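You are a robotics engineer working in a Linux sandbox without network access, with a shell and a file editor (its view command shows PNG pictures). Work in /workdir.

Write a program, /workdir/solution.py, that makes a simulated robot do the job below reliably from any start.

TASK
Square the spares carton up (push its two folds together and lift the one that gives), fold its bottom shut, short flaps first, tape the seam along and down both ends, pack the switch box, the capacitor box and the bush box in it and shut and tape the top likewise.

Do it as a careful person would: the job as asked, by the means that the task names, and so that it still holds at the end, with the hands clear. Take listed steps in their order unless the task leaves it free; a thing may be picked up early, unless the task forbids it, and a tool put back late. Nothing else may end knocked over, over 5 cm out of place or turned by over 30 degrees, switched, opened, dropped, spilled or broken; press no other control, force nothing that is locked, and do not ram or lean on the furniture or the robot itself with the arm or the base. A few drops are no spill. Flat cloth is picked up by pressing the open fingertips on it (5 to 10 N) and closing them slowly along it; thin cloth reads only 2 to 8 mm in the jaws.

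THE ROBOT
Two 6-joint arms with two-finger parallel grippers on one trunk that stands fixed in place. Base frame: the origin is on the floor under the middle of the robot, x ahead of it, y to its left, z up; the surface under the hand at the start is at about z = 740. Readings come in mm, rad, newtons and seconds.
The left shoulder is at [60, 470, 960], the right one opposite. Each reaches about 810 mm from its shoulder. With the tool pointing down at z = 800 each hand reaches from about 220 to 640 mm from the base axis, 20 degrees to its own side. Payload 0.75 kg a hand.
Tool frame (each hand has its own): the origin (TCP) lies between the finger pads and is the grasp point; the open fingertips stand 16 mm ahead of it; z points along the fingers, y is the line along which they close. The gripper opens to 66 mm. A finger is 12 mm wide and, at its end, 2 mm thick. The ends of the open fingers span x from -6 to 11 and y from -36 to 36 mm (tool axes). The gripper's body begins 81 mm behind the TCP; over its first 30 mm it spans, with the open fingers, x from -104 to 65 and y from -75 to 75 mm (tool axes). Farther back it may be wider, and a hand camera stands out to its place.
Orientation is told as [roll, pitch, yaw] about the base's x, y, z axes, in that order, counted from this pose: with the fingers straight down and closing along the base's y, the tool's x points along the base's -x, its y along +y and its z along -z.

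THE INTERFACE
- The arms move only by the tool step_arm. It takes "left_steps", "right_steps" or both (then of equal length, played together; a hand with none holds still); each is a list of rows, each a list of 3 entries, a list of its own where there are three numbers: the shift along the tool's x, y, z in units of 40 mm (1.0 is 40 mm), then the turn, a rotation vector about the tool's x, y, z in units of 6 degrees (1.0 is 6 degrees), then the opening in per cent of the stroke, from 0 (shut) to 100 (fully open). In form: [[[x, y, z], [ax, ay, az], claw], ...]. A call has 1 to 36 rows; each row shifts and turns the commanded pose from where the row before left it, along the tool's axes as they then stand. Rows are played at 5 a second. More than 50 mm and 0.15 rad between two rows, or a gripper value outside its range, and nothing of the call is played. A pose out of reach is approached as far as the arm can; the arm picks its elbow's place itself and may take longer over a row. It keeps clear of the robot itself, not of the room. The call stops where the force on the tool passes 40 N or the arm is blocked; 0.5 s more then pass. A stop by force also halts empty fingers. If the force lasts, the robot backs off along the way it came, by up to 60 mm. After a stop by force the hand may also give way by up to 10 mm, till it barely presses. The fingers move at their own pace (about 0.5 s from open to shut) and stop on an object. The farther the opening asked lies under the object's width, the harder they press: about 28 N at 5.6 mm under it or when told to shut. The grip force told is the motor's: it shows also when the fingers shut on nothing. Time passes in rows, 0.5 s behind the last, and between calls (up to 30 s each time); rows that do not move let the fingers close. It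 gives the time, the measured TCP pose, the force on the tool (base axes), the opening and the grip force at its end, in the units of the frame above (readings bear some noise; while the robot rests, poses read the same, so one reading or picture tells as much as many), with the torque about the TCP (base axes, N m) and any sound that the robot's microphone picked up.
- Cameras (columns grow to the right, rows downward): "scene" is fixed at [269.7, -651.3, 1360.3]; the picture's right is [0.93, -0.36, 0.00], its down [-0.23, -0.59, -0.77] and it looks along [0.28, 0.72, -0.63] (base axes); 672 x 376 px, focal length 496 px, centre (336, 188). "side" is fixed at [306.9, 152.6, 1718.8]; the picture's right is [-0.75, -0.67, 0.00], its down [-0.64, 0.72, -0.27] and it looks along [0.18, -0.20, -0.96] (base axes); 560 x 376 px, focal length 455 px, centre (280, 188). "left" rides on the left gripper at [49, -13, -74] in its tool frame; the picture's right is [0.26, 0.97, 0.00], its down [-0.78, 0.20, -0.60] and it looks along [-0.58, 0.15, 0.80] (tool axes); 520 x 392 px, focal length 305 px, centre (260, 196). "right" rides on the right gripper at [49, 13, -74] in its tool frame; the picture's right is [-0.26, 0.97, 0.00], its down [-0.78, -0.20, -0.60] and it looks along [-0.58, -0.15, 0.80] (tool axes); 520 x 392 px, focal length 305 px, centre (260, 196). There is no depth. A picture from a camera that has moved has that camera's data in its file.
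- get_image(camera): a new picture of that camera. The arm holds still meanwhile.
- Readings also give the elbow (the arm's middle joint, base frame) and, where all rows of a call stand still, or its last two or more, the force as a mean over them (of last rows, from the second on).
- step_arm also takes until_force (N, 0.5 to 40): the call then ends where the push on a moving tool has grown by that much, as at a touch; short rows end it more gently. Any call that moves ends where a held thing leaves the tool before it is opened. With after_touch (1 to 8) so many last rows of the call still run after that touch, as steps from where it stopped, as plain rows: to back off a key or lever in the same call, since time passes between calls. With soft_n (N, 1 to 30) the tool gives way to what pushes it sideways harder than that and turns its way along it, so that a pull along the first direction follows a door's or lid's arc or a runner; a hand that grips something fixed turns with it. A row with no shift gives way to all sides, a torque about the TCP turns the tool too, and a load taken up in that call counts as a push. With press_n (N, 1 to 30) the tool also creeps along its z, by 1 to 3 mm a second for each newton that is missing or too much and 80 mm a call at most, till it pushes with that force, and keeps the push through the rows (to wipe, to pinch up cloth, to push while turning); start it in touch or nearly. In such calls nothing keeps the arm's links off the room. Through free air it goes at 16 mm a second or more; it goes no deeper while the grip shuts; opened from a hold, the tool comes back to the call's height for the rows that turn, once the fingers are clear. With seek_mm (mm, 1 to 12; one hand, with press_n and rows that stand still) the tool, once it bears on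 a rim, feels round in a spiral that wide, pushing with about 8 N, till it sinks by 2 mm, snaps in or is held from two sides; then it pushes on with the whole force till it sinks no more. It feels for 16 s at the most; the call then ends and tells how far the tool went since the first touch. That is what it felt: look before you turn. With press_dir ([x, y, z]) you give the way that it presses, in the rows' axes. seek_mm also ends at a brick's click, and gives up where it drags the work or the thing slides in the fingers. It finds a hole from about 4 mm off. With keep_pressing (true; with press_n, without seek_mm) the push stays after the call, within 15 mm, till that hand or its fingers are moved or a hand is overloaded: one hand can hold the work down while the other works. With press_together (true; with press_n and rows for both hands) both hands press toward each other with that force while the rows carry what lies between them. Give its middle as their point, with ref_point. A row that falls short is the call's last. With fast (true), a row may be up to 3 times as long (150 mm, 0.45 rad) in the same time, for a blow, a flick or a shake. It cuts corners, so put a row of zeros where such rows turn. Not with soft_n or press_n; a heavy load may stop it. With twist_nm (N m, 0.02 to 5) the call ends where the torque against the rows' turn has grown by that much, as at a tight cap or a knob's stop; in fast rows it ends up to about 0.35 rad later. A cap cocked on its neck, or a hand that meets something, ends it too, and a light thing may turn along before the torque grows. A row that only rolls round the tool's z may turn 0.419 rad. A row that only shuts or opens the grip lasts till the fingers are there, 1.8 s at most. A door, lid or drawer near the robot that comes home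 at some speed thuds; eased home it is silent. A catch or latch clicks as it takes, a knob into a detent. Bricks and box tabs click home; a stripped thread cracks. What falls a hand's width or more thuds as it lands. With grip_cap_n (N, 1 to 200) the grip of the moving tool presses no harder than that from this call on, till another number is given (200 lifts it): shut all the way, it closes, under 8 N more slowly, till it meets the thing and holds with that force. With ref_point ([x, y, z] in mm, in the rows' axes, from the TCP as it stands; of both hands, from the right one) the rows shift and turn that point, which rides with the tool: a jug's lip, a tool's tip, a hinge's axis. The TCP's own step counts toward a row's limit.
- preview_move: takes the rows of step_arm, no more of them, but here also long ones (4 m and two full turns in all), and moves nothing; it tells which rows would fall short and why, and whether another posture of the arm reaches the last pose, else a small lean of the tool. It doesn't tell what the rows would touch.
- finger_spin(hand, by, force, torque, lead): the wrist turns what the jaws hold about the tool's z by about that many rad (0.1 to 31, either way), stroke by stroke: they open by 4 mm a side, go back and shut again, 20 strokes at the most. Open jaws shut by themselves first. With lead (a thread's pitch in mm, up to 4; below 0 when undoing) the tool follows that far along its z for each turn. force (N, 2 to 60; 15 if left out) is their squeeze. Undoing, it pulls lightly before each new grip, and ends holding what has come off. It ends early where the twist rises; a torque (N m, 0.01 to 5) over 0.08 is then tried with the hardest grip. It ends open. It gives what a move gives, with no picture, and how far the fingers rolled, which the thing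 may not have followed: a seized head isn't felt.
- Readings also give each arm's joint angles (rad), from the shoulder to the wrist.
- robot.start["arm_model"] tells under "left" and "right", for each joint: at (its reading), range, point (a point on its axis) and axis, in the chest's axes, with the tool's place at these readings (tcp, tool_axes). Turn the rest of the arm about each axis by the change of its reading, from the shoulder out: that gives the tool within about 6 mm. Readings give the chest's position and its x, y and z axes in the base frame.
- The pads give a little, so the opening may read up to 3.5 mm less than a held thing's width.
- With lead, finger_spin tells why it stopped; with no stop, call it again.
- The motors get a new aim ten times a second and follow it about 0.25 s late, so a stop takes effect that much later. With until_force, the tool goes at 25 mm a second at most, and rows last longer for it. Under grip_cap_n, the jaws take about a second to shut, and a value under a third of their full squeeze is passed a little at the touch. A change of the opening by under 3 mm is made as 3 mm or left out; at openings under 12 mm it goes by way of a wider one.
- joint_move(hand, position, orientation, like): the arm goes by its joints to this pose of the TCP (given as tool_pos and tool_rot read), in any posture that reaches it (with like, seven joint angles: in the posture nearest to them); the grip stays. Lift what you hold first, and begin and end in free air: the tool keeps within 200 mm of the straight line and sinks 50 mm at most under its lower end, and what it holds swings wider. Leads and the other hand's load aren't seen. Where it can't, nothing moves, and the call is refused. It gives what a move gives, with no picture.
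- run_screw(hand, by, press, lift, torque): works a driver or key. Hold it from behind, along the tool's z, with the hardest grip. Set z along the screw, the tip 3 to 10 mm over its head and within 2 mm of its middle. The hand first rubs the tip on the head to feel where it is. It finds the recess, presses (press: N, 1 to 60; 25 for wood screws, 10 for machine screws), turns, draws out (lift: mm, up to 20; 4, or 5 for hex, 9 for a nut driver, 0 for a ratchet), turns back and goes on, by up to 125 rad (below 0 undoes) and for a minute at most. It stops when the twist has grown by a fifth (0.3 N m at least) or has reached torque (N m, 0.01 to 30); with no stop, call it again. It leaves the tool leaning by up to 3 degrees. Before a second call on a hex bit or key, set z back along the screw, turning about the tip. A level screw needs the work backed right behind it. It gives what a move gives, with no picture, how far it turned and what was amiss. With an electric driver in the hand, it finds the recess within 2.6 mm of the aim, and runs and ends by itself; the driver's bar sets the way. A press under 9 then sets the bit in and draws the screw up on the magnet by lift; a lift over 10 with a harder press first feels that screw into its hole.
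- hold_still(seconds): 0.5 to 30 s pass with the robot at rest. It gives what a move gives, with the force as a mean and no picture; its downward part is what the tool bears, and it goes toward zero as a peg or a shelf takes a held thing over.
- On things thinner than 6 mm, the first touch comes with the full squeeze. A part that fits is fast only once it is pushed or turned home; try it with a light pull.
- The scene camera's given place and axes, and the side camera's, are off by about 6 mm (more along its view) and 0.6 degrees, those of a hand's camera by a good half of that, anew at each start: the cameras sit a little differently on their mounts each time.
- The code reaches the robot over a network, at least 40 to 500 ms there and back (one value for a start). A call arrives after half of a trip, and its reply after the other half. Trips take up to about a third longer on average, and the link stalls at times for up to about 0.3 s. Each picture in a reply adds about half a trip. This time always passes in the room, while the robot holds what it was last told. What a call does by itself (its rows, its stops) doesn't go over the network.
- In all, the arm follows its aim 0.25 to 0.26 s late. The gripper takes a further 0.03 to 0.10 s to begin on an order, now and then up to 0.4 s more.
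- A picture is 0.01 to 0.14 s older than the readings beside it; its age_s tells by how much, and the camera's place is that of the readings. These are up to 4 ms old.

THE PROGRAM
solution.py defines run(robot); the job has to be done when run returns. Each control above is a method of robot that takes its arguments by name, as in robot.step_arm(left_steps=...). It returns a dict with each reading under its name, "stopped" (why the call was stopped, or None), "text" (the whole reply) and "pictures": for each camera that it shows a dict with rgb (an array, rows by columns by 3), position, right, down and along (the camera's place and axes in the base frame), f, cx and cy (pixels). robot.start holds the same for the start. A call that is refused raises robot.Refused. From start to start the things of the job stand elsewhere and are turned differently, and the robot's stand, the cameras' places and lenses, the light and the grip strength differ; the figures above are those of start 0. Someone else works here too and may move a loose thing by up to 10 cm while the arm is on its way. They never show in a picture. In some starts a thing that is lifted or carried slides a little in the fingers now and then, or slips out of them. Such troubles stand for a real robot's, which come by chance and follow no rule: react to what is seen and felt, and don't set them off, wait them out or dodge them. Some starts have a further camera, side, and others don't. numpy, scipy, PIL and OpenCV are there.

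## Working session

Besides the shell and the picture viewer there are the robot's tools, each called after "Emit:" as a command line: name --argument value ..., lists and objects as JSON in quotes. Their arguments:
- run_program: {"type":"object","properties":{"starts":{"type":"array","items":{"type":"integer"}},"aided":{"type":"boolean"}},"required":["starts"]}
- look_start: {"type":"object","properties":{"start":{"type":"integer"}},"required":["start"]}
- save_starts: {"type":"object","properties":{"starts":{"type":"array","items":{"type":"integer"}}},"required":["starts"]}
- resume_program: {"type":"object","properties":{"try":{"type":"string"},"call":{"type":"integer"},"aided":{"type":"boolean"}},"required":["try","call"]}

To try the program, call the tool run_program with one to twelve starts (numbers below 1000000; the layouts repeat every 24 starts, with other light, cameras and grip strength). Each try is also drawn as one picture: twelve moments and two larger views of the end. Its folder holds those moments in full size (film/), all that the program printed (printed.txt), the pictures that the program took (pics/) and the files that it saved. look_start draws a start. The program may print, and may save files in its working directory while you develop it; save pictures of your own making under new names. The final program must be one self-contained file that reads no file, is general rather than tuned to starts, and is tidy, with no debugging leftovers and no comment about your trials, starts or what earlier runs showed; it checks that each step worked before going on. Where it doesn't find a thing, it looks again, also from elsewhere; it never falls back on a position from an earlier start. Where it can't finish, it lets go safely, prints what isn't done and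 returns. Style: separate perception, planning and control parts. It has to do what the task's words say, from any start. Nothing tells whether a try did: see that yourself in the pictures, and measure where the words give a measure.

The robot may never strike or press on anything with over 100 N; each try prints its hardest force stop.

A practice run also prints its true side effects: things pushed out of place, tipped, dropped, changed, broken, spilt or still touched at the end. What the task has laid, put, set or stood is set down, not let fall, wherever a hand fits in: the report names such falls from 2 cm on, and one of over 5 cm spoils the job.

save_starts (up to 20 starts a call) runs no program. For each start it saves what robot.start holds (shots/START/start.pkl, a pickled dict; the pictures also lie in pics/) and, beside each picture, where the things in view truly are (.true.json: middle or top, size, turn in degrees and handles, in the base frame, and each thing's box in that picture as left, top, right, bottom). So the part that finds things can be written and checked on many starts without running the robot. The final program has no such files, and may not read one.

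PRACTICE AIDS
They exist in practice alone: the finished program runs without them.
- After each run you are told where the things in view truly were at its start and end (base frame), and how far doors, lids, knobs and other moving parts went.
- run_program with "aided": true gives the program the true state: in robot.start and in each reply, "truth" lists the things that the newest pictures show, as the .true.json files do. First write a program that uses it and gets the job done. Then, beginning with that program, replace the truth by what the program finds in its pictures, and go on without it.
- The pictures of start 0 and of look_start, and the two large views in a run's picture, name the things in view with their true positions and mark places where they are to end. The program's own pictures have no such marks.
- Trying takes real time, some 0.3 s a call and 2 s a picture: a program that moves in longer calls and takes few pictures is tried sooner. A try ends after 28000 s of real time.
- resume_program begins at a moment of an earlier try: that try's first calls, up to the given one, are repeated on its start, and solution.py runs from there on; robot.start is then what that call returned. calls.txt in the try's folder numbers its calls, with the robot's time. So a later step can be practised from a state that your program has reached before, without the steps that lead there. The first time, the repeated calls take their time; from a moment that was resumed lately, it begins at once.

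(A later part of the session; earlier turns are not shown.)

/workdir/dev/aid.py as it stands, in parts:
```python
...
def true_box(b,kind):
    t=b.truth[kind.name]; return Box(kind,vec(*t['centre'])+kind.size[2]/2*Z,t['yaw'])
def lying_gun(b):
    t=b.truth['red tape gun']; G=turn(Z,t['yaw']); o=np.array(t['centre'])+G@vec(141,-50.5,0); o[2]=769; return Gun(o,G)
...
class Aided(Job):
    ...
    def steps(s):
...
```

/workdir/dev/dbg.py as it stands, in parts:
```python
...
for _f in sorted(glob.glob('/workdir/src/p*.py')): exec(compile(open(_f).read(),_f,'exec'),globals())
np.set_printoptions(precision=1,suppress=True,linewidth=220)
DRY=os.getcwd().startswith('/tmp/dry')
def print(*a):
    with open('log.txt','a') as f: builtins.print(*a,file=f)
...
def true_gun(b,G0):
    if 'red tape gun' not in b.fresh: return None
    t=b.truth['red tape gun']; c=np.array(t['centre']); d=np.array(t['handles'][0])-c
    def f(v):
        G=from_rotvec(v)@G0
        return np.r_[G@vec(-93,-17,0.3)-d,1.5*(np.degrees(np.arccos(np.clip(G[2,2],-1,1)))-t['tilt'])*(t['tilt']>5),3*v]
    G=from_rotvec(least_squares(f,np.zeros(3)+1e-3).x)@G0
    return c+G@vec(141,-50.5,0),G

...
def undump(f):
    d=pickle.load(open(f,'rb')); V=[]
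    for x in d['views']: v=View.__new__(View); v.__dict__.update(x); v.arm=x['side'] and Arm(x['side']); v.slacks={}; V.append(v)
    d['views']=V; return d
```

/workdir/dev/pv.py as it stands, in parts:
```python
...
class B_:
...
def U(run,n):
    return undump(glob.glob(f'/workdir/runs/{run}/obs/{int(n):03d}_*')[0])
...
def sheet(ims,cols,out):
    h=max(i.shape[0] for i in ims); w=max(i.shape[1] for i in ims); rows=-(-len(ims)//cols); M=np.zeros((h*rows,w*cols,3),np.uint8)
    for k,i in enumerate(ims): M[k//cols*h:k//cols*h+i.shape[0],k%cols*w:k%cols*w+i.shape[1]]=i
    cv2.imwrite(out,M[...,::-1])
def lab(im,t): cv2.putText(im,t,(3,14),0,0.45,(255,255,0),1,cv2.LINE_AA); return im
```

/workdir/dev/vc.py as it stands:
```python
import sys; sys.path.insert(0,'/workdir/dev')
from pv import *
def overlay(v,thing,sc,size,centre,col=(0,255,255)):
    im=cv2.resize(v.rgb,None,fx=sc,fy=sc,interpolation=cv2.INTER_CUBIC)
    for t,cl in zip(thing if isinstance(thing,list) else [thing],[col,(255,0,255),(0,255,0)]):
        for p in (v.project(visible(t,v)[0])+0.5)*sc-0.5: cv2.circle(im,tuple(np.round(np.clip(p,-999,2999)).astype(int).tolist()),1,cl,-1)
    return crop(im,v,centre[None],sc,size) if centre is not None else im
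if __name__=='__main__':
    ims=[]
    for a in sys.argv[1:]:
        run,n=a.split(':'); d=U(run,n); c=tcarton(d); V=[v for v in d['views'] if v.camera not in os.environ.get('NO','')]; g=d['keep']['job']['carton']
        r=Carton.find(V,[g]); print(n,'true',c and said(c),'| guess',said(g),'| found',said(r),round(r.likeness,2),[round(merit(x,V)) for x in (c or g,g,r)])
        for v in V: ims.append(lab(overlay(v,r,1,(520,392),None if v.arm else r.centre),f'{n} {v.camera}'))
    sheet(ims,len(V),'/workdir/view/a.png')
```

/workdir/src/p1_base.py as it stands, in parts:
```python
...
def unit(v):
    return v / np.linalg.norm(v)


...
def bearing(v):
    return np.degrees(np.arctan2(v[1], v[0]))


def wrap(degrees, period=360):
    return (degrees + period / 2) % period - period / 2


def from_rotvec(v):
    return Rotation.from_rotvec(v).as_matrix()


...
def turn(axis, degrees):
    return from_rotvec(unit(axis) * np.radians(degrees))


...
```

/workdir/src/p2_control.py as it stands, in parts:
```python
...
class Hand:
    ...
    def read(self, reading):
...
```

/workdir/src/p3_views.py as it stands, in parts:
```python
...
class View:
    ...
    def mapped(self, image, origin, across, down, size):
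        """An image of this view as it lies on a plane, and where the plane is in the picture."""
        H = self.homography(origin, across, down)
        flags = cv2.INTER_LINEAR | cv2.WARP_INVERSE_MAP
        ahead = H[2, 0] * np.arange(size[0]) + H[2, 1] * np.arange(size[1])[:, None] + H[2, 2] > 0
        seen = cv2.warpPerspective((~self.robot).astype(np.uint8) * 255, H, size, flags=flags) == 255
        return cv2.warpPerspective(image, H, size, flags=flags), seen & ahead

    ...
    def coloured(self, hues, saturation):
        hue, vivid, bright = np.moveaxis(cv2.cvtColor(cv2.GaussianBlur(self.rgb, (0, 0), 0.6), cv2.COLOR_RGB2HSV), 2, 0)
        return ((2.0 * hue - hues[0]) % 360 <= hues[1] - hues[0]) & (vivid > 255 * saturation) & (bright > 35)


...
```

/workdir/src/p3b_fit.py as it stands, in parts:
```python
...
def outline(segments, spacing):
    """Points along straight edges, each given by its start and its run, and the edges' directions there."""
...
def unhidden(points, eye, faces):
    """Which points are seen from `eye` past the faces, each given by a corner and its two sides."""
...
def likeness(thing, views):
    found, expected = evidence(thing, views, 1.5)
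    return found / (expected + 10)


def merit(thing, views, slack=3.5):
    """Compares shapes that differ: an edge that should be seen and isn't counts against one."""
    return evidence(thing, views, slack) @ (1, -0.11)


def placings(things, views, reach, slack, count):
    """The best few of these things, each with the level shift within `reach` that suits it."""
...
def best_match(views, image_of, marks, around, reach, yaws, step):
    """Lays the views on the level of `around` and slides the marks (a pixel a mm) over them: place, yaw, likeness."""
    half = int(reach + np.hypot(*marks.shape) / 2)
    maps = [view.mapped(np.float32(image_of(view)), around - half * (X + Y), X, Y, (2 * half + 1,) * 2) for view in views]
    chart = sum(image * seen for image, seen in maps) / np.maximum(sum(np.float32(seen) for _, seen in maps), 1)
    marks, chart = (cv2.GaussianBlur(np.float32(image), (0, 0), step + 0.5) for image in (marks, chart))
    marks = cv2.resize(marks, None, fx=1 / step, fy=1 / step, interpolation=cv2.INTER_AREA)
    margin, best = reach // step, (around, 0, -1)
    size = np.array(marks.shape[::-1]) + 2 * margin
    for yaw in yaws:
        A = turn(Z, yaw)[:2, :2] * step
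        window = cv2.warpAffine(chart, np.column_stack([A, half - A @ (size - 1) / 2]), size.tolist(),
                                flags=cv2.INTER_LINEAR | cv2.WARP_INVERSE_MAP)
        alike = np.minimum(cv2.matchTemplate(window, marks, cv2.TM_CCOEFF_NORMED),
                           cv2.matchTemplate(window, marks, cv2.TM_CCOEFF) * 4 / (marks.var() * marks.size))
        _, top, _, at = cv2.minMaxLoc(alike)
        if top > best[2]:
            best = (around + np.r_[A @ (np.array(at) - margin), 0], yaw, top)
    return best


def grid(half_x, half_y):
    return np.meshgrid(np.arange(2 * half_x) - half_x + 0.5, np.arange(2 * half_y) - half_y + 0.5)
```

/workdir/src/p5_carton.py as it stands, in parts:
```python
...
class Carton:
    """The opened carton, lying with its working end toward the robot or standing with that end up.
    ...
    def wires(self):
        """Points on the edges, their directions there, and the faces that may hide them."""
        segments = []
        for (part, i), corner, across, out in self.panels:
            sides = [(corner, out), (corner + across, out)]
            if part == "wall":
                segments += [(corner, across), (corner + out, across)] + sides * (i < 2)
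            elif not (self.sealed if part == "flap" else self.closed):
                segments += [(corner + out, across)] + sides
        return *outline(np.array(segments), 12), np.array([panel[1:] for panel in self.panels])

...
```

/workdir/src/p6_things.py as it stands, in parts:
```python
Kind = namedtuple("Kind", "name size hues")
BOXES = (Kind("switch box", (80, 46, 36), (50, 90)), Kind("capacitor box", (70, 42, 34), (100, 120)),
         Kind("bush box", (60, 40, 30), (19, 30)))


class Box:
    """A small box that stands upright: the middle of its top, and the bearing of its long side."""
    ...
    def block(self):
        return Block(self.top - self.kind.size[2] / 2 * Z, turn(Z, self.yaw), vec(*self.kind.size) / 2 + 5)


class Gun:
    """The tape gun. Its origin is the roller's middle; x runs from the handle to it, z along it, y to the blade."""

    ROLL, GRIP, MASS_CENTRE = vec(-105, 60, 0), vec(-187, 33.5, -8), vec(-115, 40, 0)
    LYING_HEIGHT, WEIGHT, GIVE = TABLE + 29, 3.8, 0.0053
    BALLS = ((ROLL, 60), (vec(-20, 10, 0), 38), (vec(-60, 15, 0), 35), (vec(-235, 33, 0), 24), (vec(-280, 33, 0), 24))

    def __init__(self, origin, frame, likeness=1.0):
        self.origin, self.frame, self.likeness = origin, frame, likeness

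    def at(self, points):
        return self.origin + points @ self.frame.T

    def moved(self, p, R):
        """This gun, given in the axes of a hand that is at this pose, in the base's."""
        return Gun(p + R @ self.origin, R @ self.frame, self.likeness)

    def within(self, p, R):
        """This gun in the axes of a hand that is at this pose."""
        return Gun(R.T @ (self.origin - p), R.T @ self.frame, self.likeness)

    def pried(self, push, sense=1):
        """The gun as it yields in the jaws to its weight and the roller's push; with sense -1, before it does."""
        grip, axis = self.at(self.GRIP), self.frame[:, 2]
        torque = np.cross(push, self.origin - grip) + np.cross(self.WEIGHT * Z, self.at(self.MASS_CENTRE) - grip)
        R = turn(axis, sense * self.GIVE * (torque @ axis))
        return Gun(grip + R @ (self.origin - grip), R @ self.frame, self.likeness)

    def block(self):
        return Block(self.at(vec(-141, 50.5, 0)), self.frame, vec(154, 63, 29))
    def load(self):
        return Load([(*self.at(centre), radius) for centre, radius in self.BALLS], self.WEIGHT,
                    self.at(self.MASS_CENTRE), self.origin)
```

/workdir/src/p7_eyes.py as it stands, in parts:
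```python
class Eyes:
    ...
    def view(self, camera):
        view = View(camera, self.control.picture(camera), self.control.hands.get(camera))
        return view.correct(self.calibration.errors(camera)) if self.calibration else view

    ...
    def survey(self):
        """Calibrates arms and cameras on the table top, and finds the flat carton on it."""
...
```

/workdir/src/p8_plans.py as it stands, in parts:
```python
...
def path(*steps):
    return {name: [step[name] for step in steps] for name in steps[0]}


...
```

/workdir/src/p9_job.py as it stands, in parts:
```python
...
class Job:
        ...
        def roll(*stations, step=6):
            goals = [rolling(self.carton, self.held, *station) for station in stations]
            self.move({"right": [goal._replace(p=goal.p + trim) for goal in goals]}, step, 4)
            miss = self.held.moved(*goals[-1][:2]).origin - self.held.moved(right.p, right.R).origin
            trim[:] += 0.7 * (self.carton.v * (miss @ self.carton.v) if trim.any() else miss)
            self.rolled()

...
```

View /workdir/view/a.png

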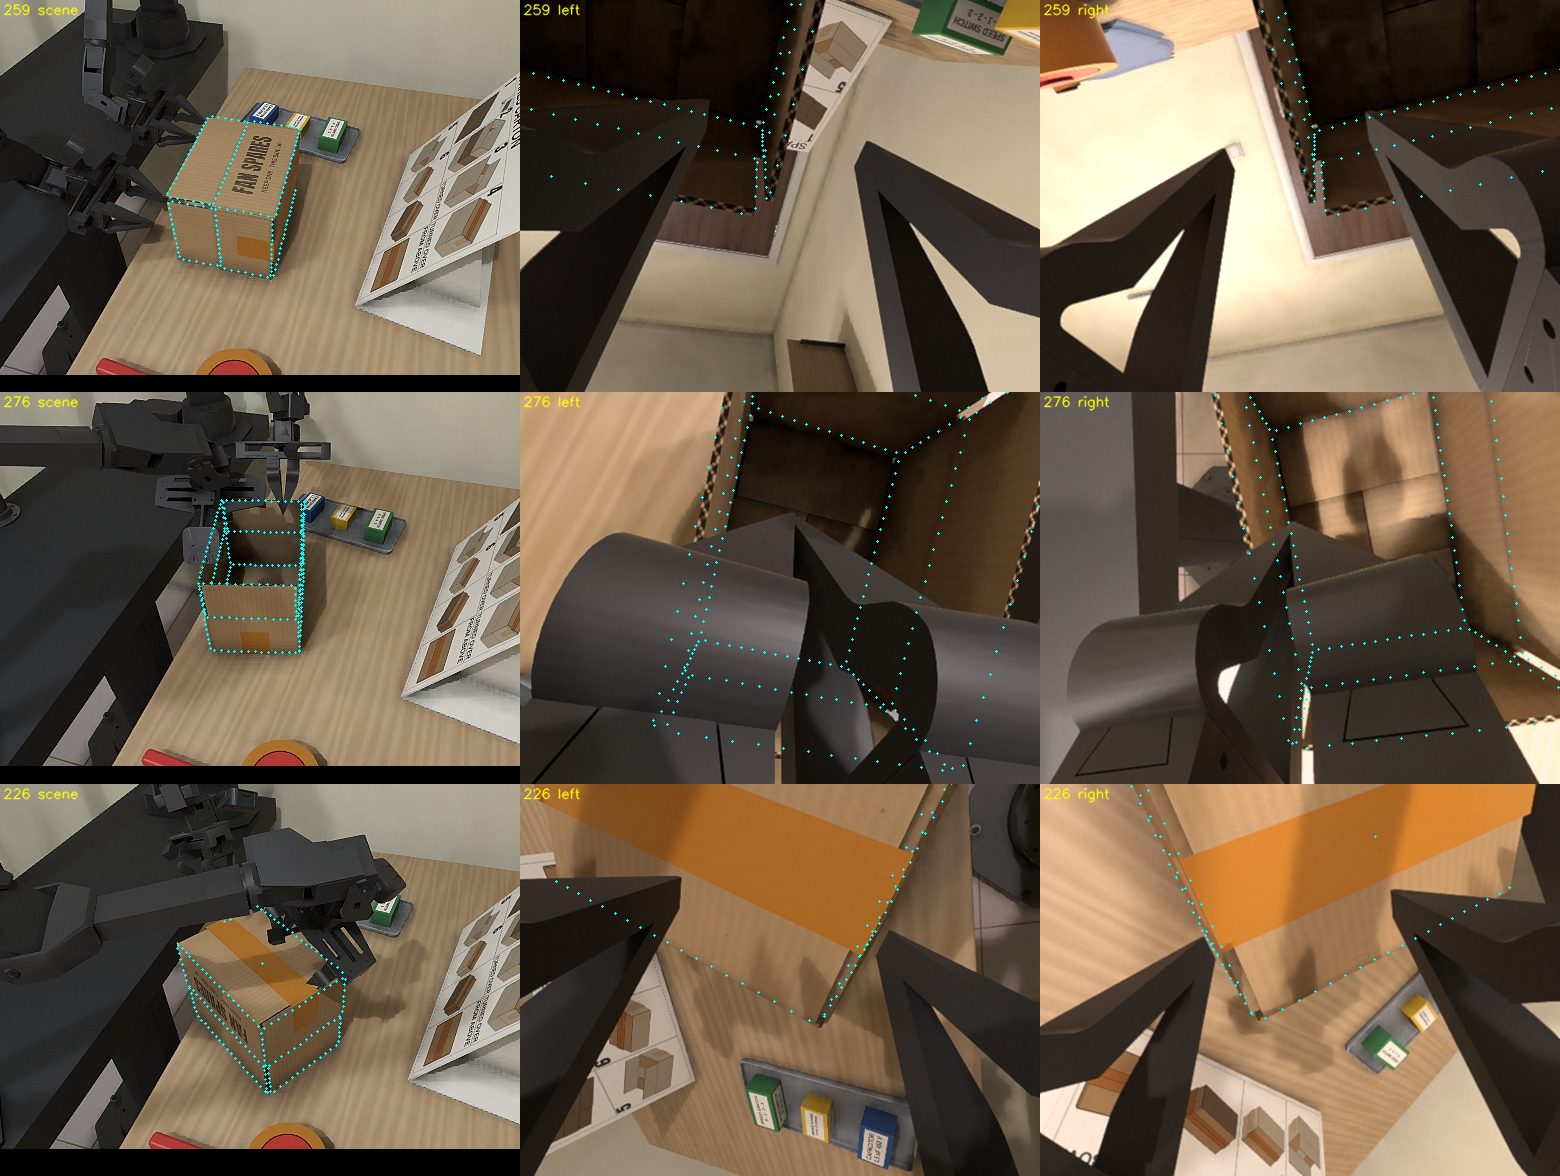

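```bash
cd /workdir; python3 - <<'E'
s=open('src/p5_carton.py').read()
s=s.replace('''            elif not (self.sealed if part == "flap" else self.closed):
                segments += [(corner + out, across)] + sides
''','''            elif part == "flap" and self.sealed:
                segments += sides * (i >= 2)
            elif part == "flap" or not self.closed:
                segments += [(corner + out, across)] + sides
''')
open('src/p5_carton.py','w').write(s)
s=open('src/p6_things.py').read()
s=s.replace('''Kind = namedtuple("Kind", "name size hues")
BOXES = (Kind("switch box", (80, 46, 36), (50, 90)), Kind("capacitor box", (70, 42, 34), (100, 120)),
         Kind("bush box", (60, 40, 30), (19, 30)))
''','''Kind = namedtuple("Kind", "name size hues saturation")
BOXES = (Kind("switch box", (80, 46, 36), (95, 175), 0.3), Kind("capacitor box", (70, 42, 34), (200, 245), 0.45),
         Kind("bush box", (60, 40, 30), (37, 62), 0.55))
''')
s=s.replace('''vec(*self.kind.size) / 2 + 5)
''','''vec(*self.kind.size) / 2 + 5)

    def edges(self, eye):
        sides = (turn(Z, self.yaw) * self.kind.size * (1, 1, -1)).T
        corner, segments, faces = self.top - (sides[0] + sides[1]) / 2, [], []
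        for run, a, b in (np.roll(sides, i, axis=0) for i in range(3)):
            segments += [(corner + start, run) for start in (0, a, b, a + b)]
            faces += [(corner + start, a, b) for start in (0, run)]
        points, tangents = outline(np.array(segments), 5)
        return points, tangents, unhidden(points, eye, np.array(faces))

    @classmethod
    def find(cls, kind, views, around, reach):
        """The box of that kind that stands at the level of `around`, within reach of it."""
        def silhouette(view):
            mask = cv2.morphologyEx(np.uint8(view.coloured(kind.hues, kind.saturation)), cv2.MORPH_CLOSE, np.ones((3, 3)))
            for contour in cv2.findContours(mask, cv2.RETR_EXTERNAL, cv2.CHAIN_APPROX_SIMPLE)[0]:
                cv2.fillConvexPoly(mask, cv2.convexHull(contour), 1)
            return mask

        def made(values):
            return cls(kind, vec(*values[:2], around[2] + height), values[2])

        (length, width, height), (x, y) = kind.size, grid(66, 48)
        marks = (np.abs(x) < length / 2 + 3) & (np.abs(y) < width / 2 + 3)
        place, _, alike = best_match(views, silhouette, marks, around + height / 2 * Z, reach, range(0, 180, 15), 3)
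        rough = placings([made((*place[:2], yaw)) for yaw in range(0, 180, 8)], views, 14, 2.5, 3)
        box = max((fitted(made, vec(*(box.top + shift)[:2], box.yaw), (8, 8, 10), views, (3, 2, 2)) for box, shift in rough),
                  key=lambda box: merit(box, views, 1.5))
        box.likeness = min(likeness(box, views), alike / 2)
        return box
''')
s=s.replace('''                    self.at(self.MASS_CENTRE), self.origin)
''','''                    self.at(self.MASS_CENTRE), self.origin)

    def edges(self, eye):
        eye, parts = (eye - self.origin) @ self.frame, []
        for centre, radius, face, count in ((self.ROLL, SH[0], SH[1], 48), (self.ROLL, SH[0], SH[2], 48),
                                            (self.ROLL, SH[3], SH[4], 36), (np.zeros(3), 12, 24, 8)):
            angles = np.arange(count) * 360 / count
            out = np.column_stack([cos(angles), sin(angles), np.zeros(count)])
            points = centre + radius * out + face * Z
            facing = (face * (eye[2] - face) > 0) & (face > 0) | (((eye - points) * out).sum(axis=1) > 0) & (radius > 50)
            parts.append((points, np.cross(Z, out), facing))
        for sense in (1, -1):
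            for centre, half, rounding, run, count in ((self.ROLL, vec(0, 0, 22), SH[0], Z, 7),
                                                       (vec(SH[5], SH[6], SH[7]), vec(54, SH[8], SH[9]), SH[10], X, 24)):
                middle = centre
                for _ in range(3):
                    sight = (eye - middle) * (1 - run)
                    slant = np.clip(rounding / np.linalg.norm(sight), 0, 1)
                    out = slant * unit(sight) + sense * np.sqrt(1 - slant ** 2) * unit(np.cross(run, sight))
                    middle = centre + np.sign(out) * half * (1 - run)
                points = middle + rounding * out + np.linspace(-1, 1, count)[:, None] * half * run
                parts.append((points, np.tile(run, (count, 1)), np.ones(count, bool)))
        points, tangents, facing = map(np.concatenate, zip(*parts))
        return self.at(points), tangents @ self.frame.T, facing

    def fitted(self, views, doubts, slacks):
        """Doubts: of the shifts along its axes, and of its turns about them at the grip."""
        def made(values):
            frame = self.frame @ from_rotvec(np.radians(values[3:]))
            return Gun(self.at(self.GRIP + values[:3]) - frame @ self.GRIP, frame)

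        gun = fitted(made, np.zeros(6), doubts, views, slacks)
        gun.likeness = likeness(gun, views)
        return gun

    @classmethod
    def find(cls, views, around, reach):
        """The gun that lies on the table, by its red hub and handle."""
        x, y = grid(210, 62)
        marks = (np.hypot(x, y) < 37) | (x > -189) & (x < -67) & (np.abs(y + 26.5) < 12)
        hub, yaw, alike = best_match(views, lambda view: view.coloured((-20, 15), 0.4), marks,
                                     vec(*around[:2], cls.LYING_HEIGHT + 20), reach, range(-180, 180, 4), 3)
        frame = turn(Z, yaw)
        gun = cls(hub - 20 * Z - frame @ cls.ROLL, frame).fitted(views, (10, 10, 0, 0, 0, 5), (6, 4, 3, 2, 2))
        gun.likeness = min(gun.likeness, alike / 2)
        return gun


SH = vec(54, 24, -24, 37.5, 24.5, -233, 33.5, 0, 5, 11, 6)
''')
open('src/p6_things.py','w').write(s)
E
cat > dev/tthings.py <<'E'
import sys; sys.path.insert(0,'/workdir/dev')
from vc import *
for f in sorted(glob.glob('/workdir/runs/06[157]_start*/obs/*survey.pkl')):
    d=undump(f); V=[v for v in d['views'] if v.camera not in os.environ.get('NO','')]; b=B_(d); t=time.time()
    g=Gun.find(V,vec(470,-50,740),480); s=f"{f[14:25]} gun {I(g.origin[:2])} L{g.likeness:.2f}"
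    if 'red tape gun' in b.truth: tg=lying_gun(b); s+=f" e{(g.origin-tg.origin)[:2]} {wrap(bearing(g.frame[:,0])-bearing(tg.frame[:,0])):.1f}"
    for k in BOXES:
        x=Box.find(k,V,vec(470,-50,744),480); tx=true_box(b,k); s+=f" | {(x.top-tx.top)[:2]} {wrap(x.yaw-tx.yaw,180):.1f} L{x.likeness:.2f}"
    print(s,round(time.time()-t,1),flush=True)
E
NO=side python3 dev/tthings.py
```

```text
061_start1/ gun [569 -365] L0.24 e[-16.7 -36.1] -19.5 | [ 1.9 -1.1] 0.0 L0.36 | [1.7 0.2] -1.4 L0.39 | [ 1.6 -0.4] -3.9 L0.37 6.5
061_start11 gun [567 -419] L0.21 e[-19.6 -12. ] -13.3 | [-1.2 -0.5] -1.4 L0.41 | [-1.  -5.4] -0.3 L0.33 | [-2.4 -0.7] 1.5 L0.38 5.9
061_start19 gun [501 -481] L0.12 e[-58.7 -28.4] -29.3 | [-2.6 -5.6] -0.6 L0.28 | [-0.7 -0.7] 1.1 L0.43 | [-0.6 -0.3] -1.5 L0.38 6.0
061_start5/ gun [571 -402] L0.21 e[-20.6 -15.7] -11.7 | [ -1.4 -22.3] -4.3 L0.34 | [ 4.6 -9.1] 0.7 L0.43 | [  3.5 -10.9] -0.1 L0.42 5.9
061_start6/ gun [543 -187] L0.18 e[-43.5 134.9] 71.0 | [-3.9 -1.9] 1.0 L0.21 | [-1.  -1.7] 0.1 L0.33 | [-2.3 -0.6] -0.8 L0.42 5.9
061_start7/ gun [554 -243] L0.20 e[-27.5 144.7] 74.7 | [2.3 0.3] -1.3 L0.40 | [1.6 0.3] -0.7 L0.37 | [1.3 1.8] -0.3 L0.38 5.9
065_start0/ gun [548 -470] L0.11 e[-59.5 -46. ] -35.3 | [-5.6 -5.3] 2.3 L0.23 | [-2.2 -0.5] 1.0 L0.29 | [-2.1 -0.4] -1.0 L0.44 6.0
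065_start14 gun [571 -252] L0.20 e[-24.9 156.7] 79.7 | [ 0.2 -0.9] -0.6 L0.37 | [ 0.3 -7.5] 1.2 L0.35 | [-0.6 -7.8] 3.3 L0.39 6.7
065_start6/ gun [576 -349] L0.20 e[-11.8 -27.4] -15.2 | [-2.2 -0.9] 0.2 L0.23 | [ 0.6 -1.6] -0.3 L0.31 | [-0.6 -0.7] -1.1 L0.42 6.1
065_start9/ gun [545 -462] L0.10 e[-51.3 -39.5] -31.4 | [ 0.3 -7.6] -0.3 L0.24 | [-0.2 -4.8] 0.7 L0.30 | [ 0.7 -1.3] -0.3 L0.31 6.0
067_start0/ gun [548 -470] L0.11 e[-59.2 -46.1] -35.2 | [-5.1 -6.4] 0.6 L0.22 | [-2.2 -0.5] 0.6 L0.27 | [-1.5 -0.3] -2.5 L0.44 5.9
067_start14 gun [562 -245] L0.19 e[-34.2 164.2] 85.1 | [-0.3 -0.7] -0.6 L0.37 | [-0.8 -7.1] 1.0 L0.35 | [-0.8 -5.1] 2.6 L0.39 5.8
067_start6/ gun [541 -186] L0.19 e[-46.8 135.4] 71.8 | [-2.3 -4.5] 0.6 L0.21 | [ 0.5 -1.2] -0.1 L0.31 | [-0.9 -0.6] -0.8 L0.41 5.8
067_start9/ gun [544 -462] L0.09 e[-52.1 -39.4] -31.7 | [ 0.4 -7.9] -0.8 L0.22 | [ 0.1 -5.4] 0.7 L0.30 | [ 0.5 -1.7] 0.1 L0.32 5.7
```

```bash
cd /workdir; cat > /tmp/a.py <<'E'
import sys; sys.path.insert(0,'/workdir/dev')
from vc import *
d=U('061_start5',28); V=d['views']; b=B_(d); T=[true_box(b,k) for k in BOXES]; g=lying_gun(b)
ims=[]
for v in V:
    if v.camera=='side': continue
    m=v.coloured((-20,15),0.4); im=v.rgb.copy(); im[m]=(255,0,255)
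    for k,c in zip(BOXES,((0,255,0),(0,0,255),(255,255,0))): im[v.coloured(k.hues,k.saturation)]=c
    im[v.robot]=im[v.robot]//2+(0,60,60)
    ims.append(lab(cv2.resize(im,None,fx=0.75,fy=0.75,interpolation=cv2.INTER_AREA),v.camera))
sheet(ims,4,'/workdir/view/a.png')
E
python3 /tmp/a.py
```

```text
(no output)
```

View /workdir/view/a.png

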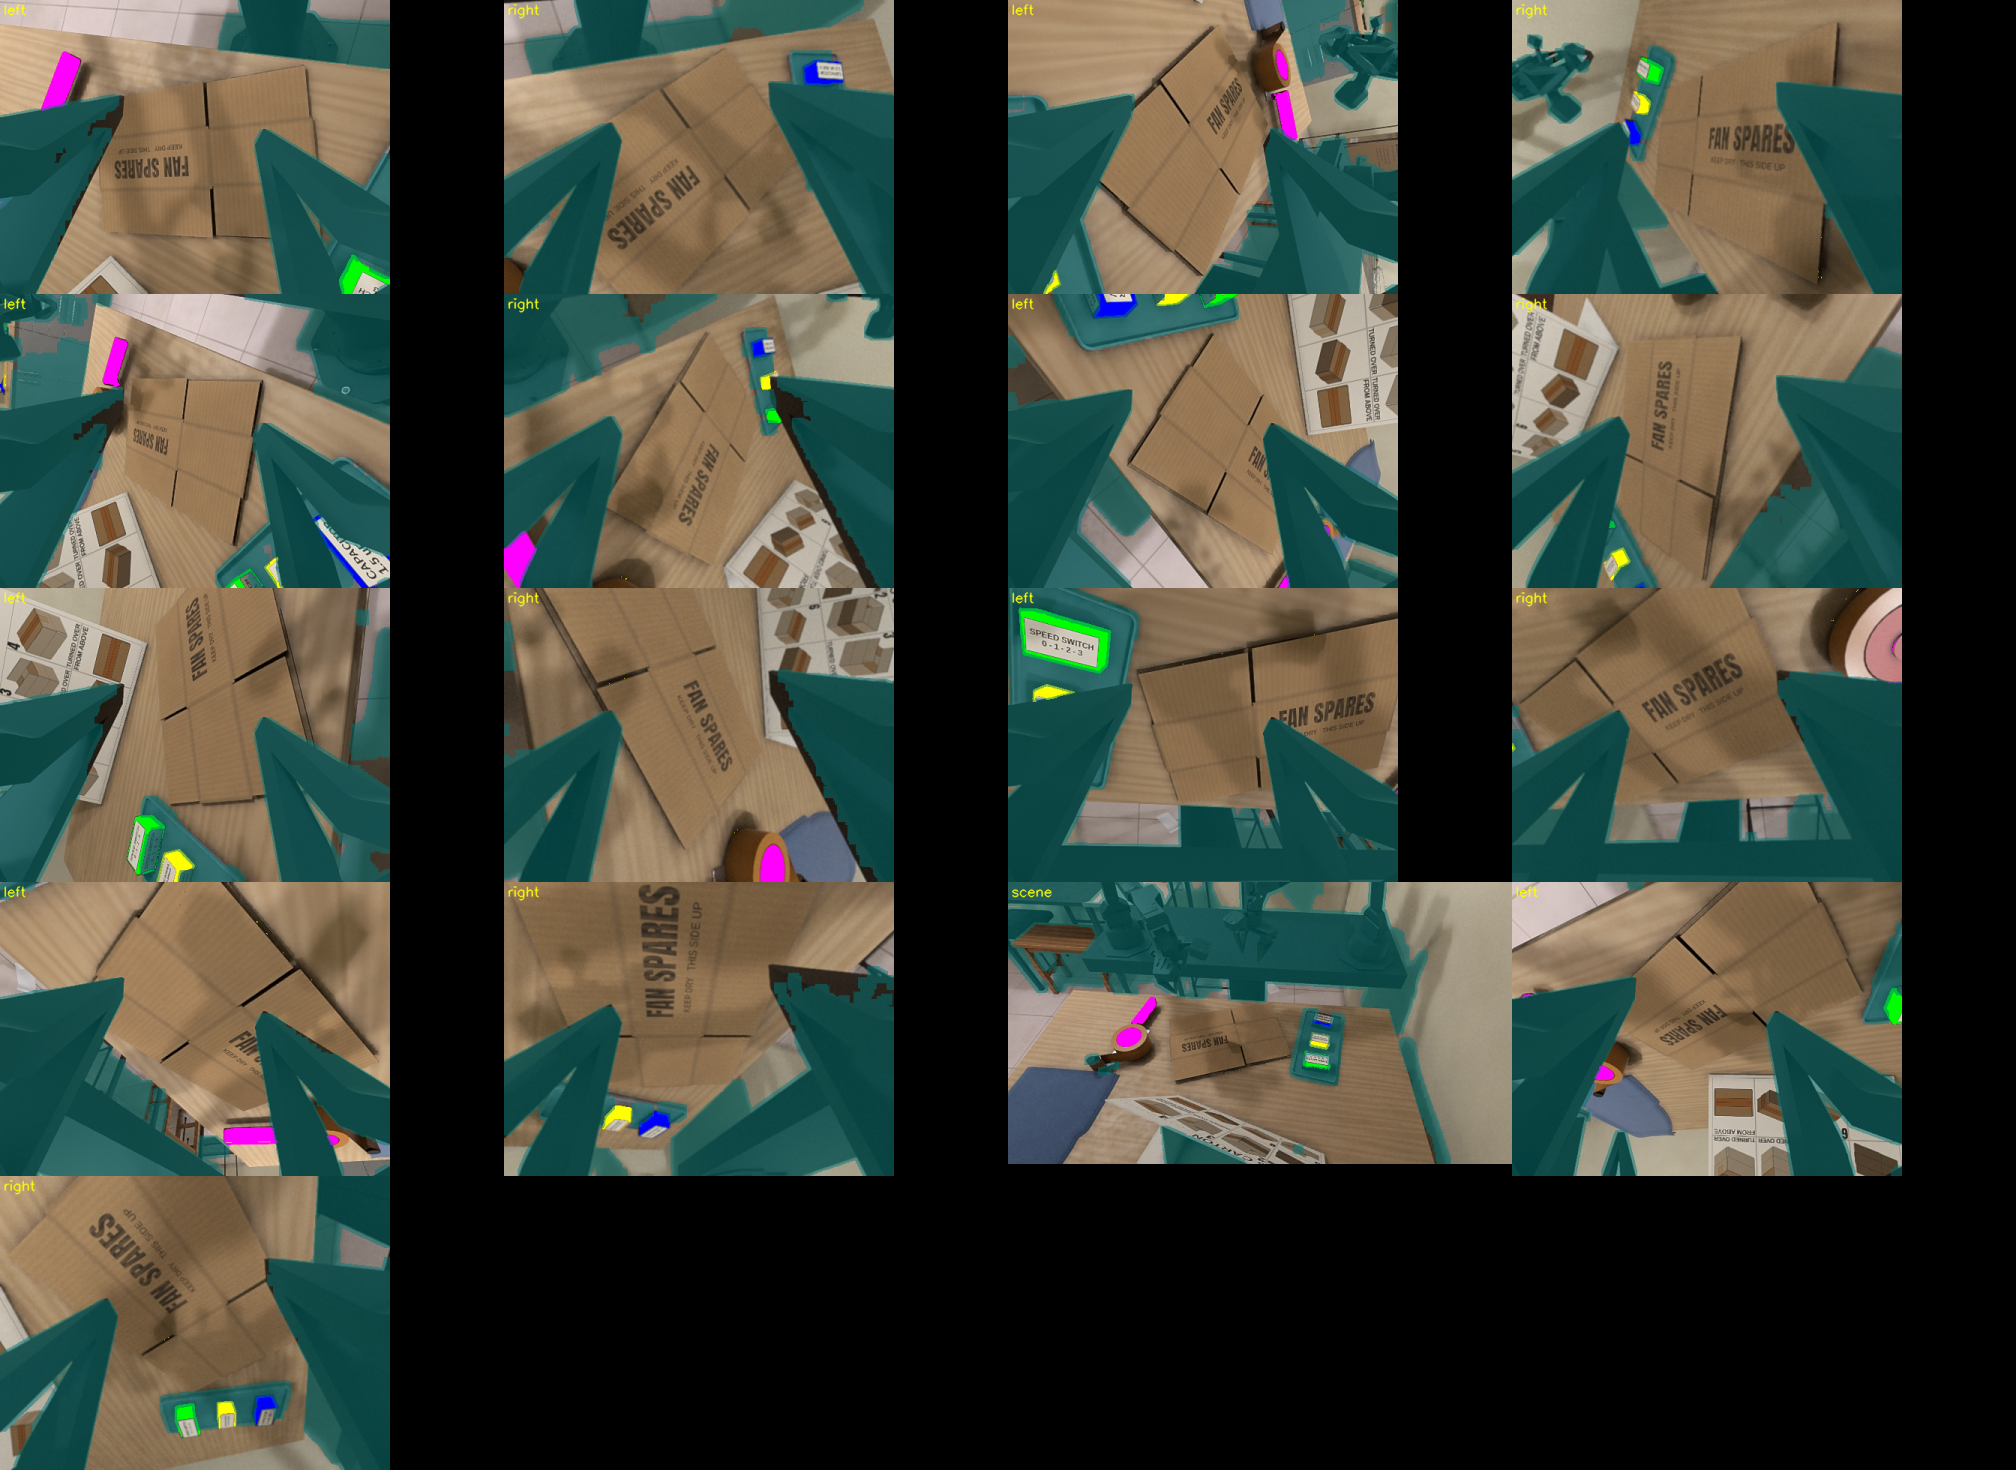

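```bash
cd /workdir; python3 - <<'E'
s=open('src/p3b_fit.py').read()
a=s.index("    maps = [view.mapped(np.float32(image_of"); b=s.index("    marks, chart = (")
s=s[:a]+'''    (x, y), total, weights = np.float32(np.ogrid[-half:half + 1, -half:half + 1][::-1][0][0]), 0, 0.02
'''+s[b:]
s=s.replace('''    (x, y), total, weights = np.float32(np.ogrid[-half:half + 1, -half:half + 1][::-1][0][0]), 0, 0.02
    marks, chart = (cv2.GaussianBlur(np.float32(image), (0, 0), step + 0.5) for image in (marks, chart))
''','''    steps, total, weights = np.arange(-half, half + 1, dtype=np.float32), 0, 0.02
    for view in views:
        image, seen = view.mapped(np.float32(image_of(view)), around - half * (X + Y), X, Y, (len(steps),) * 2)
        x, y, height = np.float32(view.place - around)
        weight = seen / (1 + ((steps - x) ** 2 + (steps[:, None] - y) ** 2) / height ** 2) ** 2
        total, weights = total + image * weight, weights + weight
    marks, chart = (cv2.GaussianBlur(np.float32(image), (0, 0), step + 0.5) for image in (marks, total / weights))
''')
open('src/p3b_fit.py','w').write(s)
E
NO=side python3 dev/tthings.py
```

```text
061_start1/ gun [587 -327] L0.32 e[1.3 2.2] 0.7 | [ 1.4 -1.2] -0.3 L0.37 | [1.7 0. ] -1.1 L0.38 | [ 2.5 -0.3] -4.0 L0.38 6.1
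061_start11 gun [589 -399] L0.28 e[2.4 8. ] 0.7 | [-0.1 -0.5] -2.5 L0.41 | [-1.3 -0.7] 0.5 L0.41 | [-2.4 -0.8] 1.6 L0.42 5.6
061_start19 gun [555 -445] L0.21 e[-4.9  8.2] 1.6 | [-1.7 -2. ] -0.1 L0.30 | [ 0.2 -3.7] 0.7 L0.32 | [-0.4  0.2] -0.8 L0.43 5.4
061_start5/ gun [576 -398] L0.23 e[-15.5 -11.5] -8.5 | [ 2.7 -0.9] -2.5 L0.41 | [ 4.7 -8.6] 0.8 L0.41 | [  3.5 -10.9] -0.1 L0.38 5.5
061_start6/ gun [580 -342] L0.21 e[ -6.6 -19.7] -11.2 | [-3.9 -0.8] 0.7 L0.23 | [-1.1 -1.8] 0.2 L0.33 | [-2.5 -0.4] -0.9 L0.44 5.6
061_start7/ gun [212 -270] L-0.01 e[-369.1  117. ] 170.7 | [2.2 0.4] -1.2 L0.42 | [1.7 0.9] -0.4 L0.42 | [1.4 1.5] -0.2 L0.40 5.5
065_start0/ gun [589 -436] L0.21 e[-18.3 -12.5] -10.5 | [-1.6 -1.3] -1.9 L0.26 | [-2.  -0.5] 1.0 L0.29 | [-1.9 -0.4] -1.3 L0.44 5.2
065_start14 gun [584 -421] L0.24 e[-12.4 -12.6] -10.1 | [ 0.2 -0.9] -0.6 L0.42 | [ 0.3 -6.7] 1.4 L0.35 | [ 0.9 -0.7] 0.5 L0.41 5.0
065_start6/ gun [580 -342] L0.21 e[ -7.8 -20.3] -11.4 | [-2.1 -1.2] 0.2 L0.23 | [ 0.5 -1.3] -0.2 L0.31 | [-0.5 -0.5] -1.4 L0.44 5.0
065_start9/ gun [574 -443] L0.17 e[-21.4 -21. ] -14.8 | [ 1.  -2.6] -0.7 L0.25 | [ 1.1 -1.2] -0.6 L0.30 | [ 0.6 -1.3] -0.1 L0.31 5.0
067_start0/ gun [589 -436] L0.20 e[-18.3 -12.1] -10.6 | [-1.5 -2.1] -2.1 L0.25 | [-2.  -0.5] 0.4 L0.27 | [-1.1 -0.4] -2.7 L0.43 4.8
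067_start14 gun [585 -420] L0.24 e[-11.4 -11.5] -9.3 | [-0.3 -0.7] -0.6 L0.42 | [-0.5 -5.2] 1.4 L0.35 | [ 0.2 -0.7] 1.3 L0.42 4.8
067_start6/ gun [580 -342] L0.21 e[ -8.2 -20.8] -11.6 | [-2.1 -1.4] 0.1 L0.23 | [ 0.4 -1.2] -0.0 L0.31 | [-0.2 -0.5] -2.3 L0.44 5.1
067_start9/ gun [574 -441] L0.16 e[-21.4 -18.8] -14.4 | [ 1.2 -2.8] -1.5 L0.23 | [ 1.3 -1.8] -0.7 L0.31 | [ 0.3 -1.7] 0.1 L0.32 5.2
```

```bash
cd /workdir; cat > /tmp/a.py <<'E'
import sys; sys.path.insert(0,'/workdir/dev')
from vc import *
ims=[]
for run in ('067_start9','061_start7','067_start6'):
    d=U(run,28); V=[v for v in d['views'] if v.camera!='side']; b=B_(d); g=lying_gun(b)
    around=vec(450,-350,789); half=250; steps, total, weights = np.arange(-half, half + 1, dtype=np.float32), 0, 0.02
    for view in V:
        image, seen = view.mapped(np.float32(view.coloured((-20,15),0.4)), around - half * (X + Y), X, Y, (len(steps),) * 2)
        x, y, height = np.float32(view.place - around)
        weight = seen / (1 + ((steps - x) ** 2 + (steps[:, None] - y) ** 2) / height ** 2) ** 2
        total, weights = total + image * weight, weights + weight
    im=np.dstack([total/weights*255,np.clip(weights*100,0,255),0*weights]).astype(np.uint8)
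    for p in g.edges(vec(450,-350,3000))[0]: cv2.circle(im,tuple(np.round(p-around+half)[:2].astype(int).tolist()),1,(255,255,255),-1)
    ims.append(im)
sheet(ims,3,'/workdir/view/a.png')
E
python3 /tmp/a.py
```

```text
(no output)
```

View /workdir/view/a.png

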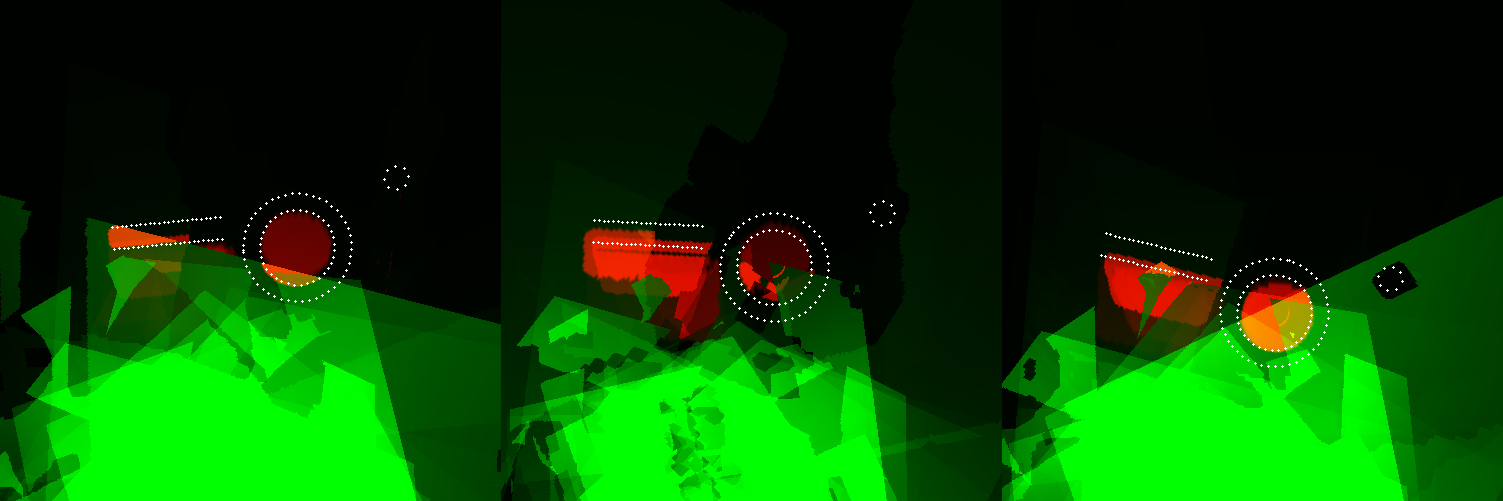

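```bash
cd /workdir; cat > /tmp/a.py <<'E'
import sys; sys.path.insert(0,'/workdir/dev')
from vc import *
import dbg
S0=dbg.SH.copy()
class G(Gun):
    def edges(s,eye): dbg.SH[:]=s.sh; return Gun.edges(s,eye)
R=[]
for f in sorted(glob.glob('/workdir/runs/0[67][0579]_start*/obs/*')):
    if not re.search('cgun|grip',f): continue
    d=undump(f); b=B_(d); V=d['views']; b.fresh|={'red tape gun'}
    if 'cgun' in f: g=lying_gun(b); db=[5,5,0,0,0,3]
    else:
        p,Rr,_=d['hands']['right']; h=d['keep']['job']['held']; g=h.moved(p,Rr); db=[8,3,6,4,6,5]
    def made(v):
        fr=g.frame@from_rotvec(np.radians(v[3:6])); x=G(g.at(g.GRIP+v[:3])-fr@g.GRIP,fr); x.sh=v[6:]; x.v=v; return x
    x=fitted(made,np.r_[np.zeros(6),S0],np.r_[db,0,0,0,0,0,0,0,0,0,0,0],V,(8,6,4,3,2))
    x=fitted(made,x.v,np.r_[db,1,1,1,1,1,0,2,2,1,1,1],V,(2,1.5,1.5,1,1))
    t=lying_gun(b) if 'cgun' in f else Gun(*true_gun(b,g.frame))
    print(f[14:].replace('obs/','')[:-4],x.v[:6],x.sh-S0,round(likeness(x,V),2),'roller err',(x.origin-t.origin)@t.frame); R.append(x.sh)
print(np.median(R,0))
E
python3 /tmp/a.py
```

```text
Traceback (most recent call last):
  File "/tmp/a.py", line 10, in <module>
    d=undump(f); b=B_(d); V=d['views']; b.fresh|={'red tape gun'}
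  File "/workdir/dev/dbg.py", line 136, in undump
    d=pickle.load(open(f,'rb')); V=[]
TypeError: Kind.__new__() missing 1 required positional argument: 'saturation'
```

```bash
cd /workdir; python3 - <<'E'
s=open('dev/dbg.py').read()
s=s.replace("np.set_printoptions(","Kind.__new__.__defaults__=(0.4,)\nnp.set_printoptions(",1)
open('dev/dbg.py','w').write(s)
E
python3 /tmp/a.py
```

```text
065_start6/162_cgun [ 1.1 -0.1  0.   0.   0.   0.4] [-0.3 -0.3 -0.  -0.1 -0.   0.  -0.1 -0.1 -0.1 -0.  -0.1] 0.22 roller err [1.3 1.1 0. ]
067_start0/157_cgun [ 2.1 -0.7  0.   0.   0.   0.4] [-0.7 -0.3 -0.  -0.3 -0.1  0.  -0.  -0.1 -0.3 -0.  -0.3] 0.34 roller err [2.3 0.5 0. ]
067_start0/166_grip [ 4.6  0.2  5.5 -1.4 -2.5  1.1] [-0.3 -0.1  0.2  0.2 -0.1  0.  -0.5  0.  -0.1 -0.  -0.1] 0.39 roller err [ 1.4 -0.4  0.8]
067_start0/179_grip [ 4.4 -2.2  0.7 -1.4  0.2 -0.7] [-0.1  0.3 -0.1  0.1 -0.1  0.  -0.1 -0.2 -0.3  0.2 -0.1] 0.37 roller err [4.3 1.3 3.2]
067_start0/399_cgun [ 0.6 -0.9  0.   0.   0.   0.1] [-0.1  0.1  0.1  0.1  0.2  0.   0.2 -0.2 -0.3 -0.  -0.3] 0.18 roller err [ 0.7 -0.4  0. ]
067_start0/408_grip [ 2.9 -0.6  4.7 -1.9 -2.1  1.3] [-0.5 -0.1  0.2  0.2 -0.2  0.  -0.4  0.  -0.1 -0.1 -0.1] 0.39 roller err [ 1.7  0.9 -0.4]
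067_start0/424_grip [ 4.6  0.  -0.3 -0.9 -0.1 -1.2] [ 0.1  0.  -0.  -0.  -0.1  0.  -0.3  0.1 -0.2 -0.2 -0.3] 0.24 roller err [ 3.5 -0.7 -3.3]
067_start14/157_cgun [-1.3  1.4  0.   0.   0.  -0.1] [-0.3 -0.3 -0.   0.4 -0.2  0.  -0.   0.  -0.2  0.  -0.2] 0.35 roller err [-1.3  1.1  0. ]
067_start9/156_cgun [-1.7  0.9  0.   0.   0.  -0.7] [-0.1 -0.3 -0.  -0.  -0.1  0.  -0.1 -0.2 -0.2 -0.1 -0.2] 0.32 roller err [-2.2 -1.3  0. ]
067_start9/165_grip [-2.   0.8  1.7 -0.3  0.5  0.6] [-0.4 -0.   0.1  0.2 -0.   0.  -0.4 -0.1 -0.2 -0.1 -0.2] 0.34 roller err [-2.3  0.7  0.8]
067_start9/178_grip [-2.9 -1.4  0.1 -2.7  0.9 -1.2] [-0.3  0.2 -0.1  0.1 -0.2  0.   0.6  0.4 -0.2 -0.2 -0.4] 0.31 roller err [ 2.  -3.3  1.1]
069_start9/156_cgun [-1.5  0.9  0.   0.   0.  -0.6] [-0.2 -0.3 -0.  -0.  -0.1  0.  -0.2 -0.2 -0.2 -0.1 -0.3] 0.31 roller err [-1.9 -1.1  0. ]
069_start9/165_grip [-3.2  0.5  1.1 -0.4  2.   0.6] [-0.3  0.   0.2  0.3 -0.1  0.  -0.4 -0.2 -0.1 -0.1 -0.2] 0.34 roller err [-1.7  1.8 -1.6]
069_start9/178_grip [-2.9 -0.8 -0.3 -0.1  1.1 -0.6] [-0.2  0.1 -0.2 -0.2 -0.   0.   0.5  0.3 -0.2 -0.2 -0.4] 0.29 roller err [ 2.5 -5.2  1.9]
070_start9/178_grip [-4.  -0.8  3.2 -1.   3.6 -0.4] [-0.1  0.1 -0.2 -0.2 -0.   0.   0.6  0.3 -0.3 -0.2 -0.4] 0.29 roller err [ 2.8 -2.8  5.6]
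070_start9/398_cgun [-1.7  0.8  0.   0.   0.  -0.6] [-0.2 -0.4 -0.   0.  -0.1  0.  -0.1 -0.3 -0.4 -0.1 -0.4] 0.32 roller err [-2.1 -1.2  0. ]
070_start9/407_grip [-1.5  0.5  1.1 -0.3  2.7  0.5] [-0.3 -0.2  0.3  0.2 -0.1  0.  -0.4 -0.1 -0.2 -0.1 -0.2] 0.35 roller err [-1.2  1.8  1.3]
070_start9/420_grip [-1.8 -0.7 -0.6 -1.8  0.9 -0.5] [-0.3  0.1 -0.1  0.1 -0.1  0.   0.5  0.3 -0.3 -0.1 -0.4] 0.3 roller err [ 3.6 -2.   4.1]
[  53.7   24.   -24.    37.6   24.4 -233.    33.4   -0.1    4.8   10.9    5.7]
```

```bash
cd /workdir; python3 - <<'E'
s=open('src/p6_things.py').read()
a=s.index("    def edges(self, eye):\n        eye, parts"); b=s.index("    def fitted(self, views, doubts")
s=s[:a]+'''    def edges(self, eye):
        """The rims of the roll, its hub and the roller, and the outlines of the roll and the rounded handle."""
        eye, parts = (eye - self.origin) @ self.frame, []
        for centre, radius, face, count in ((self.ROLL, 53.8, 24, 48), (self.ROLL, 53.8, -24, 48),
                                            (self.ROLL, 37.6, 24.4, 36), (np.zeros(3), 12, 24, 8)):
            angles = np.arange(count) * 360 / count
            out = np.column_stack([cos(angles), sin(angles), np.zeros(count)])
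            points = centre + radius * out + face * Z
            facing = (0 < face < eye[2]) | (((eye - points) * out).sum(axis=1) > 0) & (radius > 50)
            parts.append((points, np.cross(Z, out), facing))
        for centre, half, rounding, run, count in ((self.ROLL, vec(0, 0, 22), 53.8, Z, 7),
                                                   (self.HANDLE, vec(54, 4.8, 10.9), 5.7, X, 24)):
            for sense in (1, -1):
                middle = centre
                for _ in range(3):
                    sight = (eye - middle) * (1 - run)
                    slant = np.clip(rounding / np.linalg.norm(sight), 0, 1)
                    out = slant * unit(sight) + sense * np.sqrt(1 - slant ** 2) * unit(np.cross(run, sight))
                    middle = centre + np.sign(out) * half * (1 - run)
                points = middle + rounding * out + np.linspace(-1, 1, count)[:, None] * half * run
                parts.append((points, np.tile(run, (count, 1)), np.ones(count, bool)))
        points, tangents, facing = map(np.concatenate, zip(*parts))
        return self.at(points), tangents @ self.frame.T, facing

'''+s[b:]
s=s[:s.index("\n\nSH = vec")]
s=s.replace("    ROLL, GRIP, MASS_CENTRE = vec(-105, 60, 0), vec(-187, 33.5, -8), vec(-115, 40, 0)\n","    ROLL, HANDLE = vec(-105, 60, 0), vec(-233, 33.5, 0)\n    GRIP, MASS_CENTRE = vec(-187, 33.5, -8), vec(-115, 40, 0)\n")
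open('src/p6_things.py','w').write(s)
E
cat > dev/vt.py <<'E'
import sys; sys.path.insert(0,'/workdir/dev')
from vc import *
def unrolled(c,v,sc=2):
    P=[]
    for o,ac,n in ((c.top-113*c.u-96*Z,Z,96),(c.top-113*c.u+2*Z,c.u,226),(c.top+113*c.u,-Z,96)):
        im,seen=v.mapped(v.rgb,o+60*c.v,ac/sc,-c.v/sc,(n*sc,120*sc)); nrm=np.cross(ac,c.v); im=im.copy()
        if (v.place-o)@nrm*(1 if np.cross(c.u,c.v)[2]>0 else -1)<0: im[:]=0
        P.append(im)
    im=np.hstack(P); im[[36*sc,60*sc,84*sc],::6]=(0,255,255)
    for x in (46,96,322,372): im[::4,x*sc]=(0,255,255)
    return im
if __name__=='__main__':
    ims=[]
    for a in sys.argv[1:]:
        run,n=a.split(':'); d=U(run,n); V=d['views']; g=d['keep']['job']['carton']; c=Carton.find(V,[g.but(flaps=(90,)*4)])
        ims+=[lab(unrolled(c,v),f'{a} {v.camera}') for v in V]
    sheet(ims,2,'/workdir/view/a.png')
E
python3 dev/vt.py 070_start9:220 070_start9:462 069_start9:218
```

```text
(no output)
```

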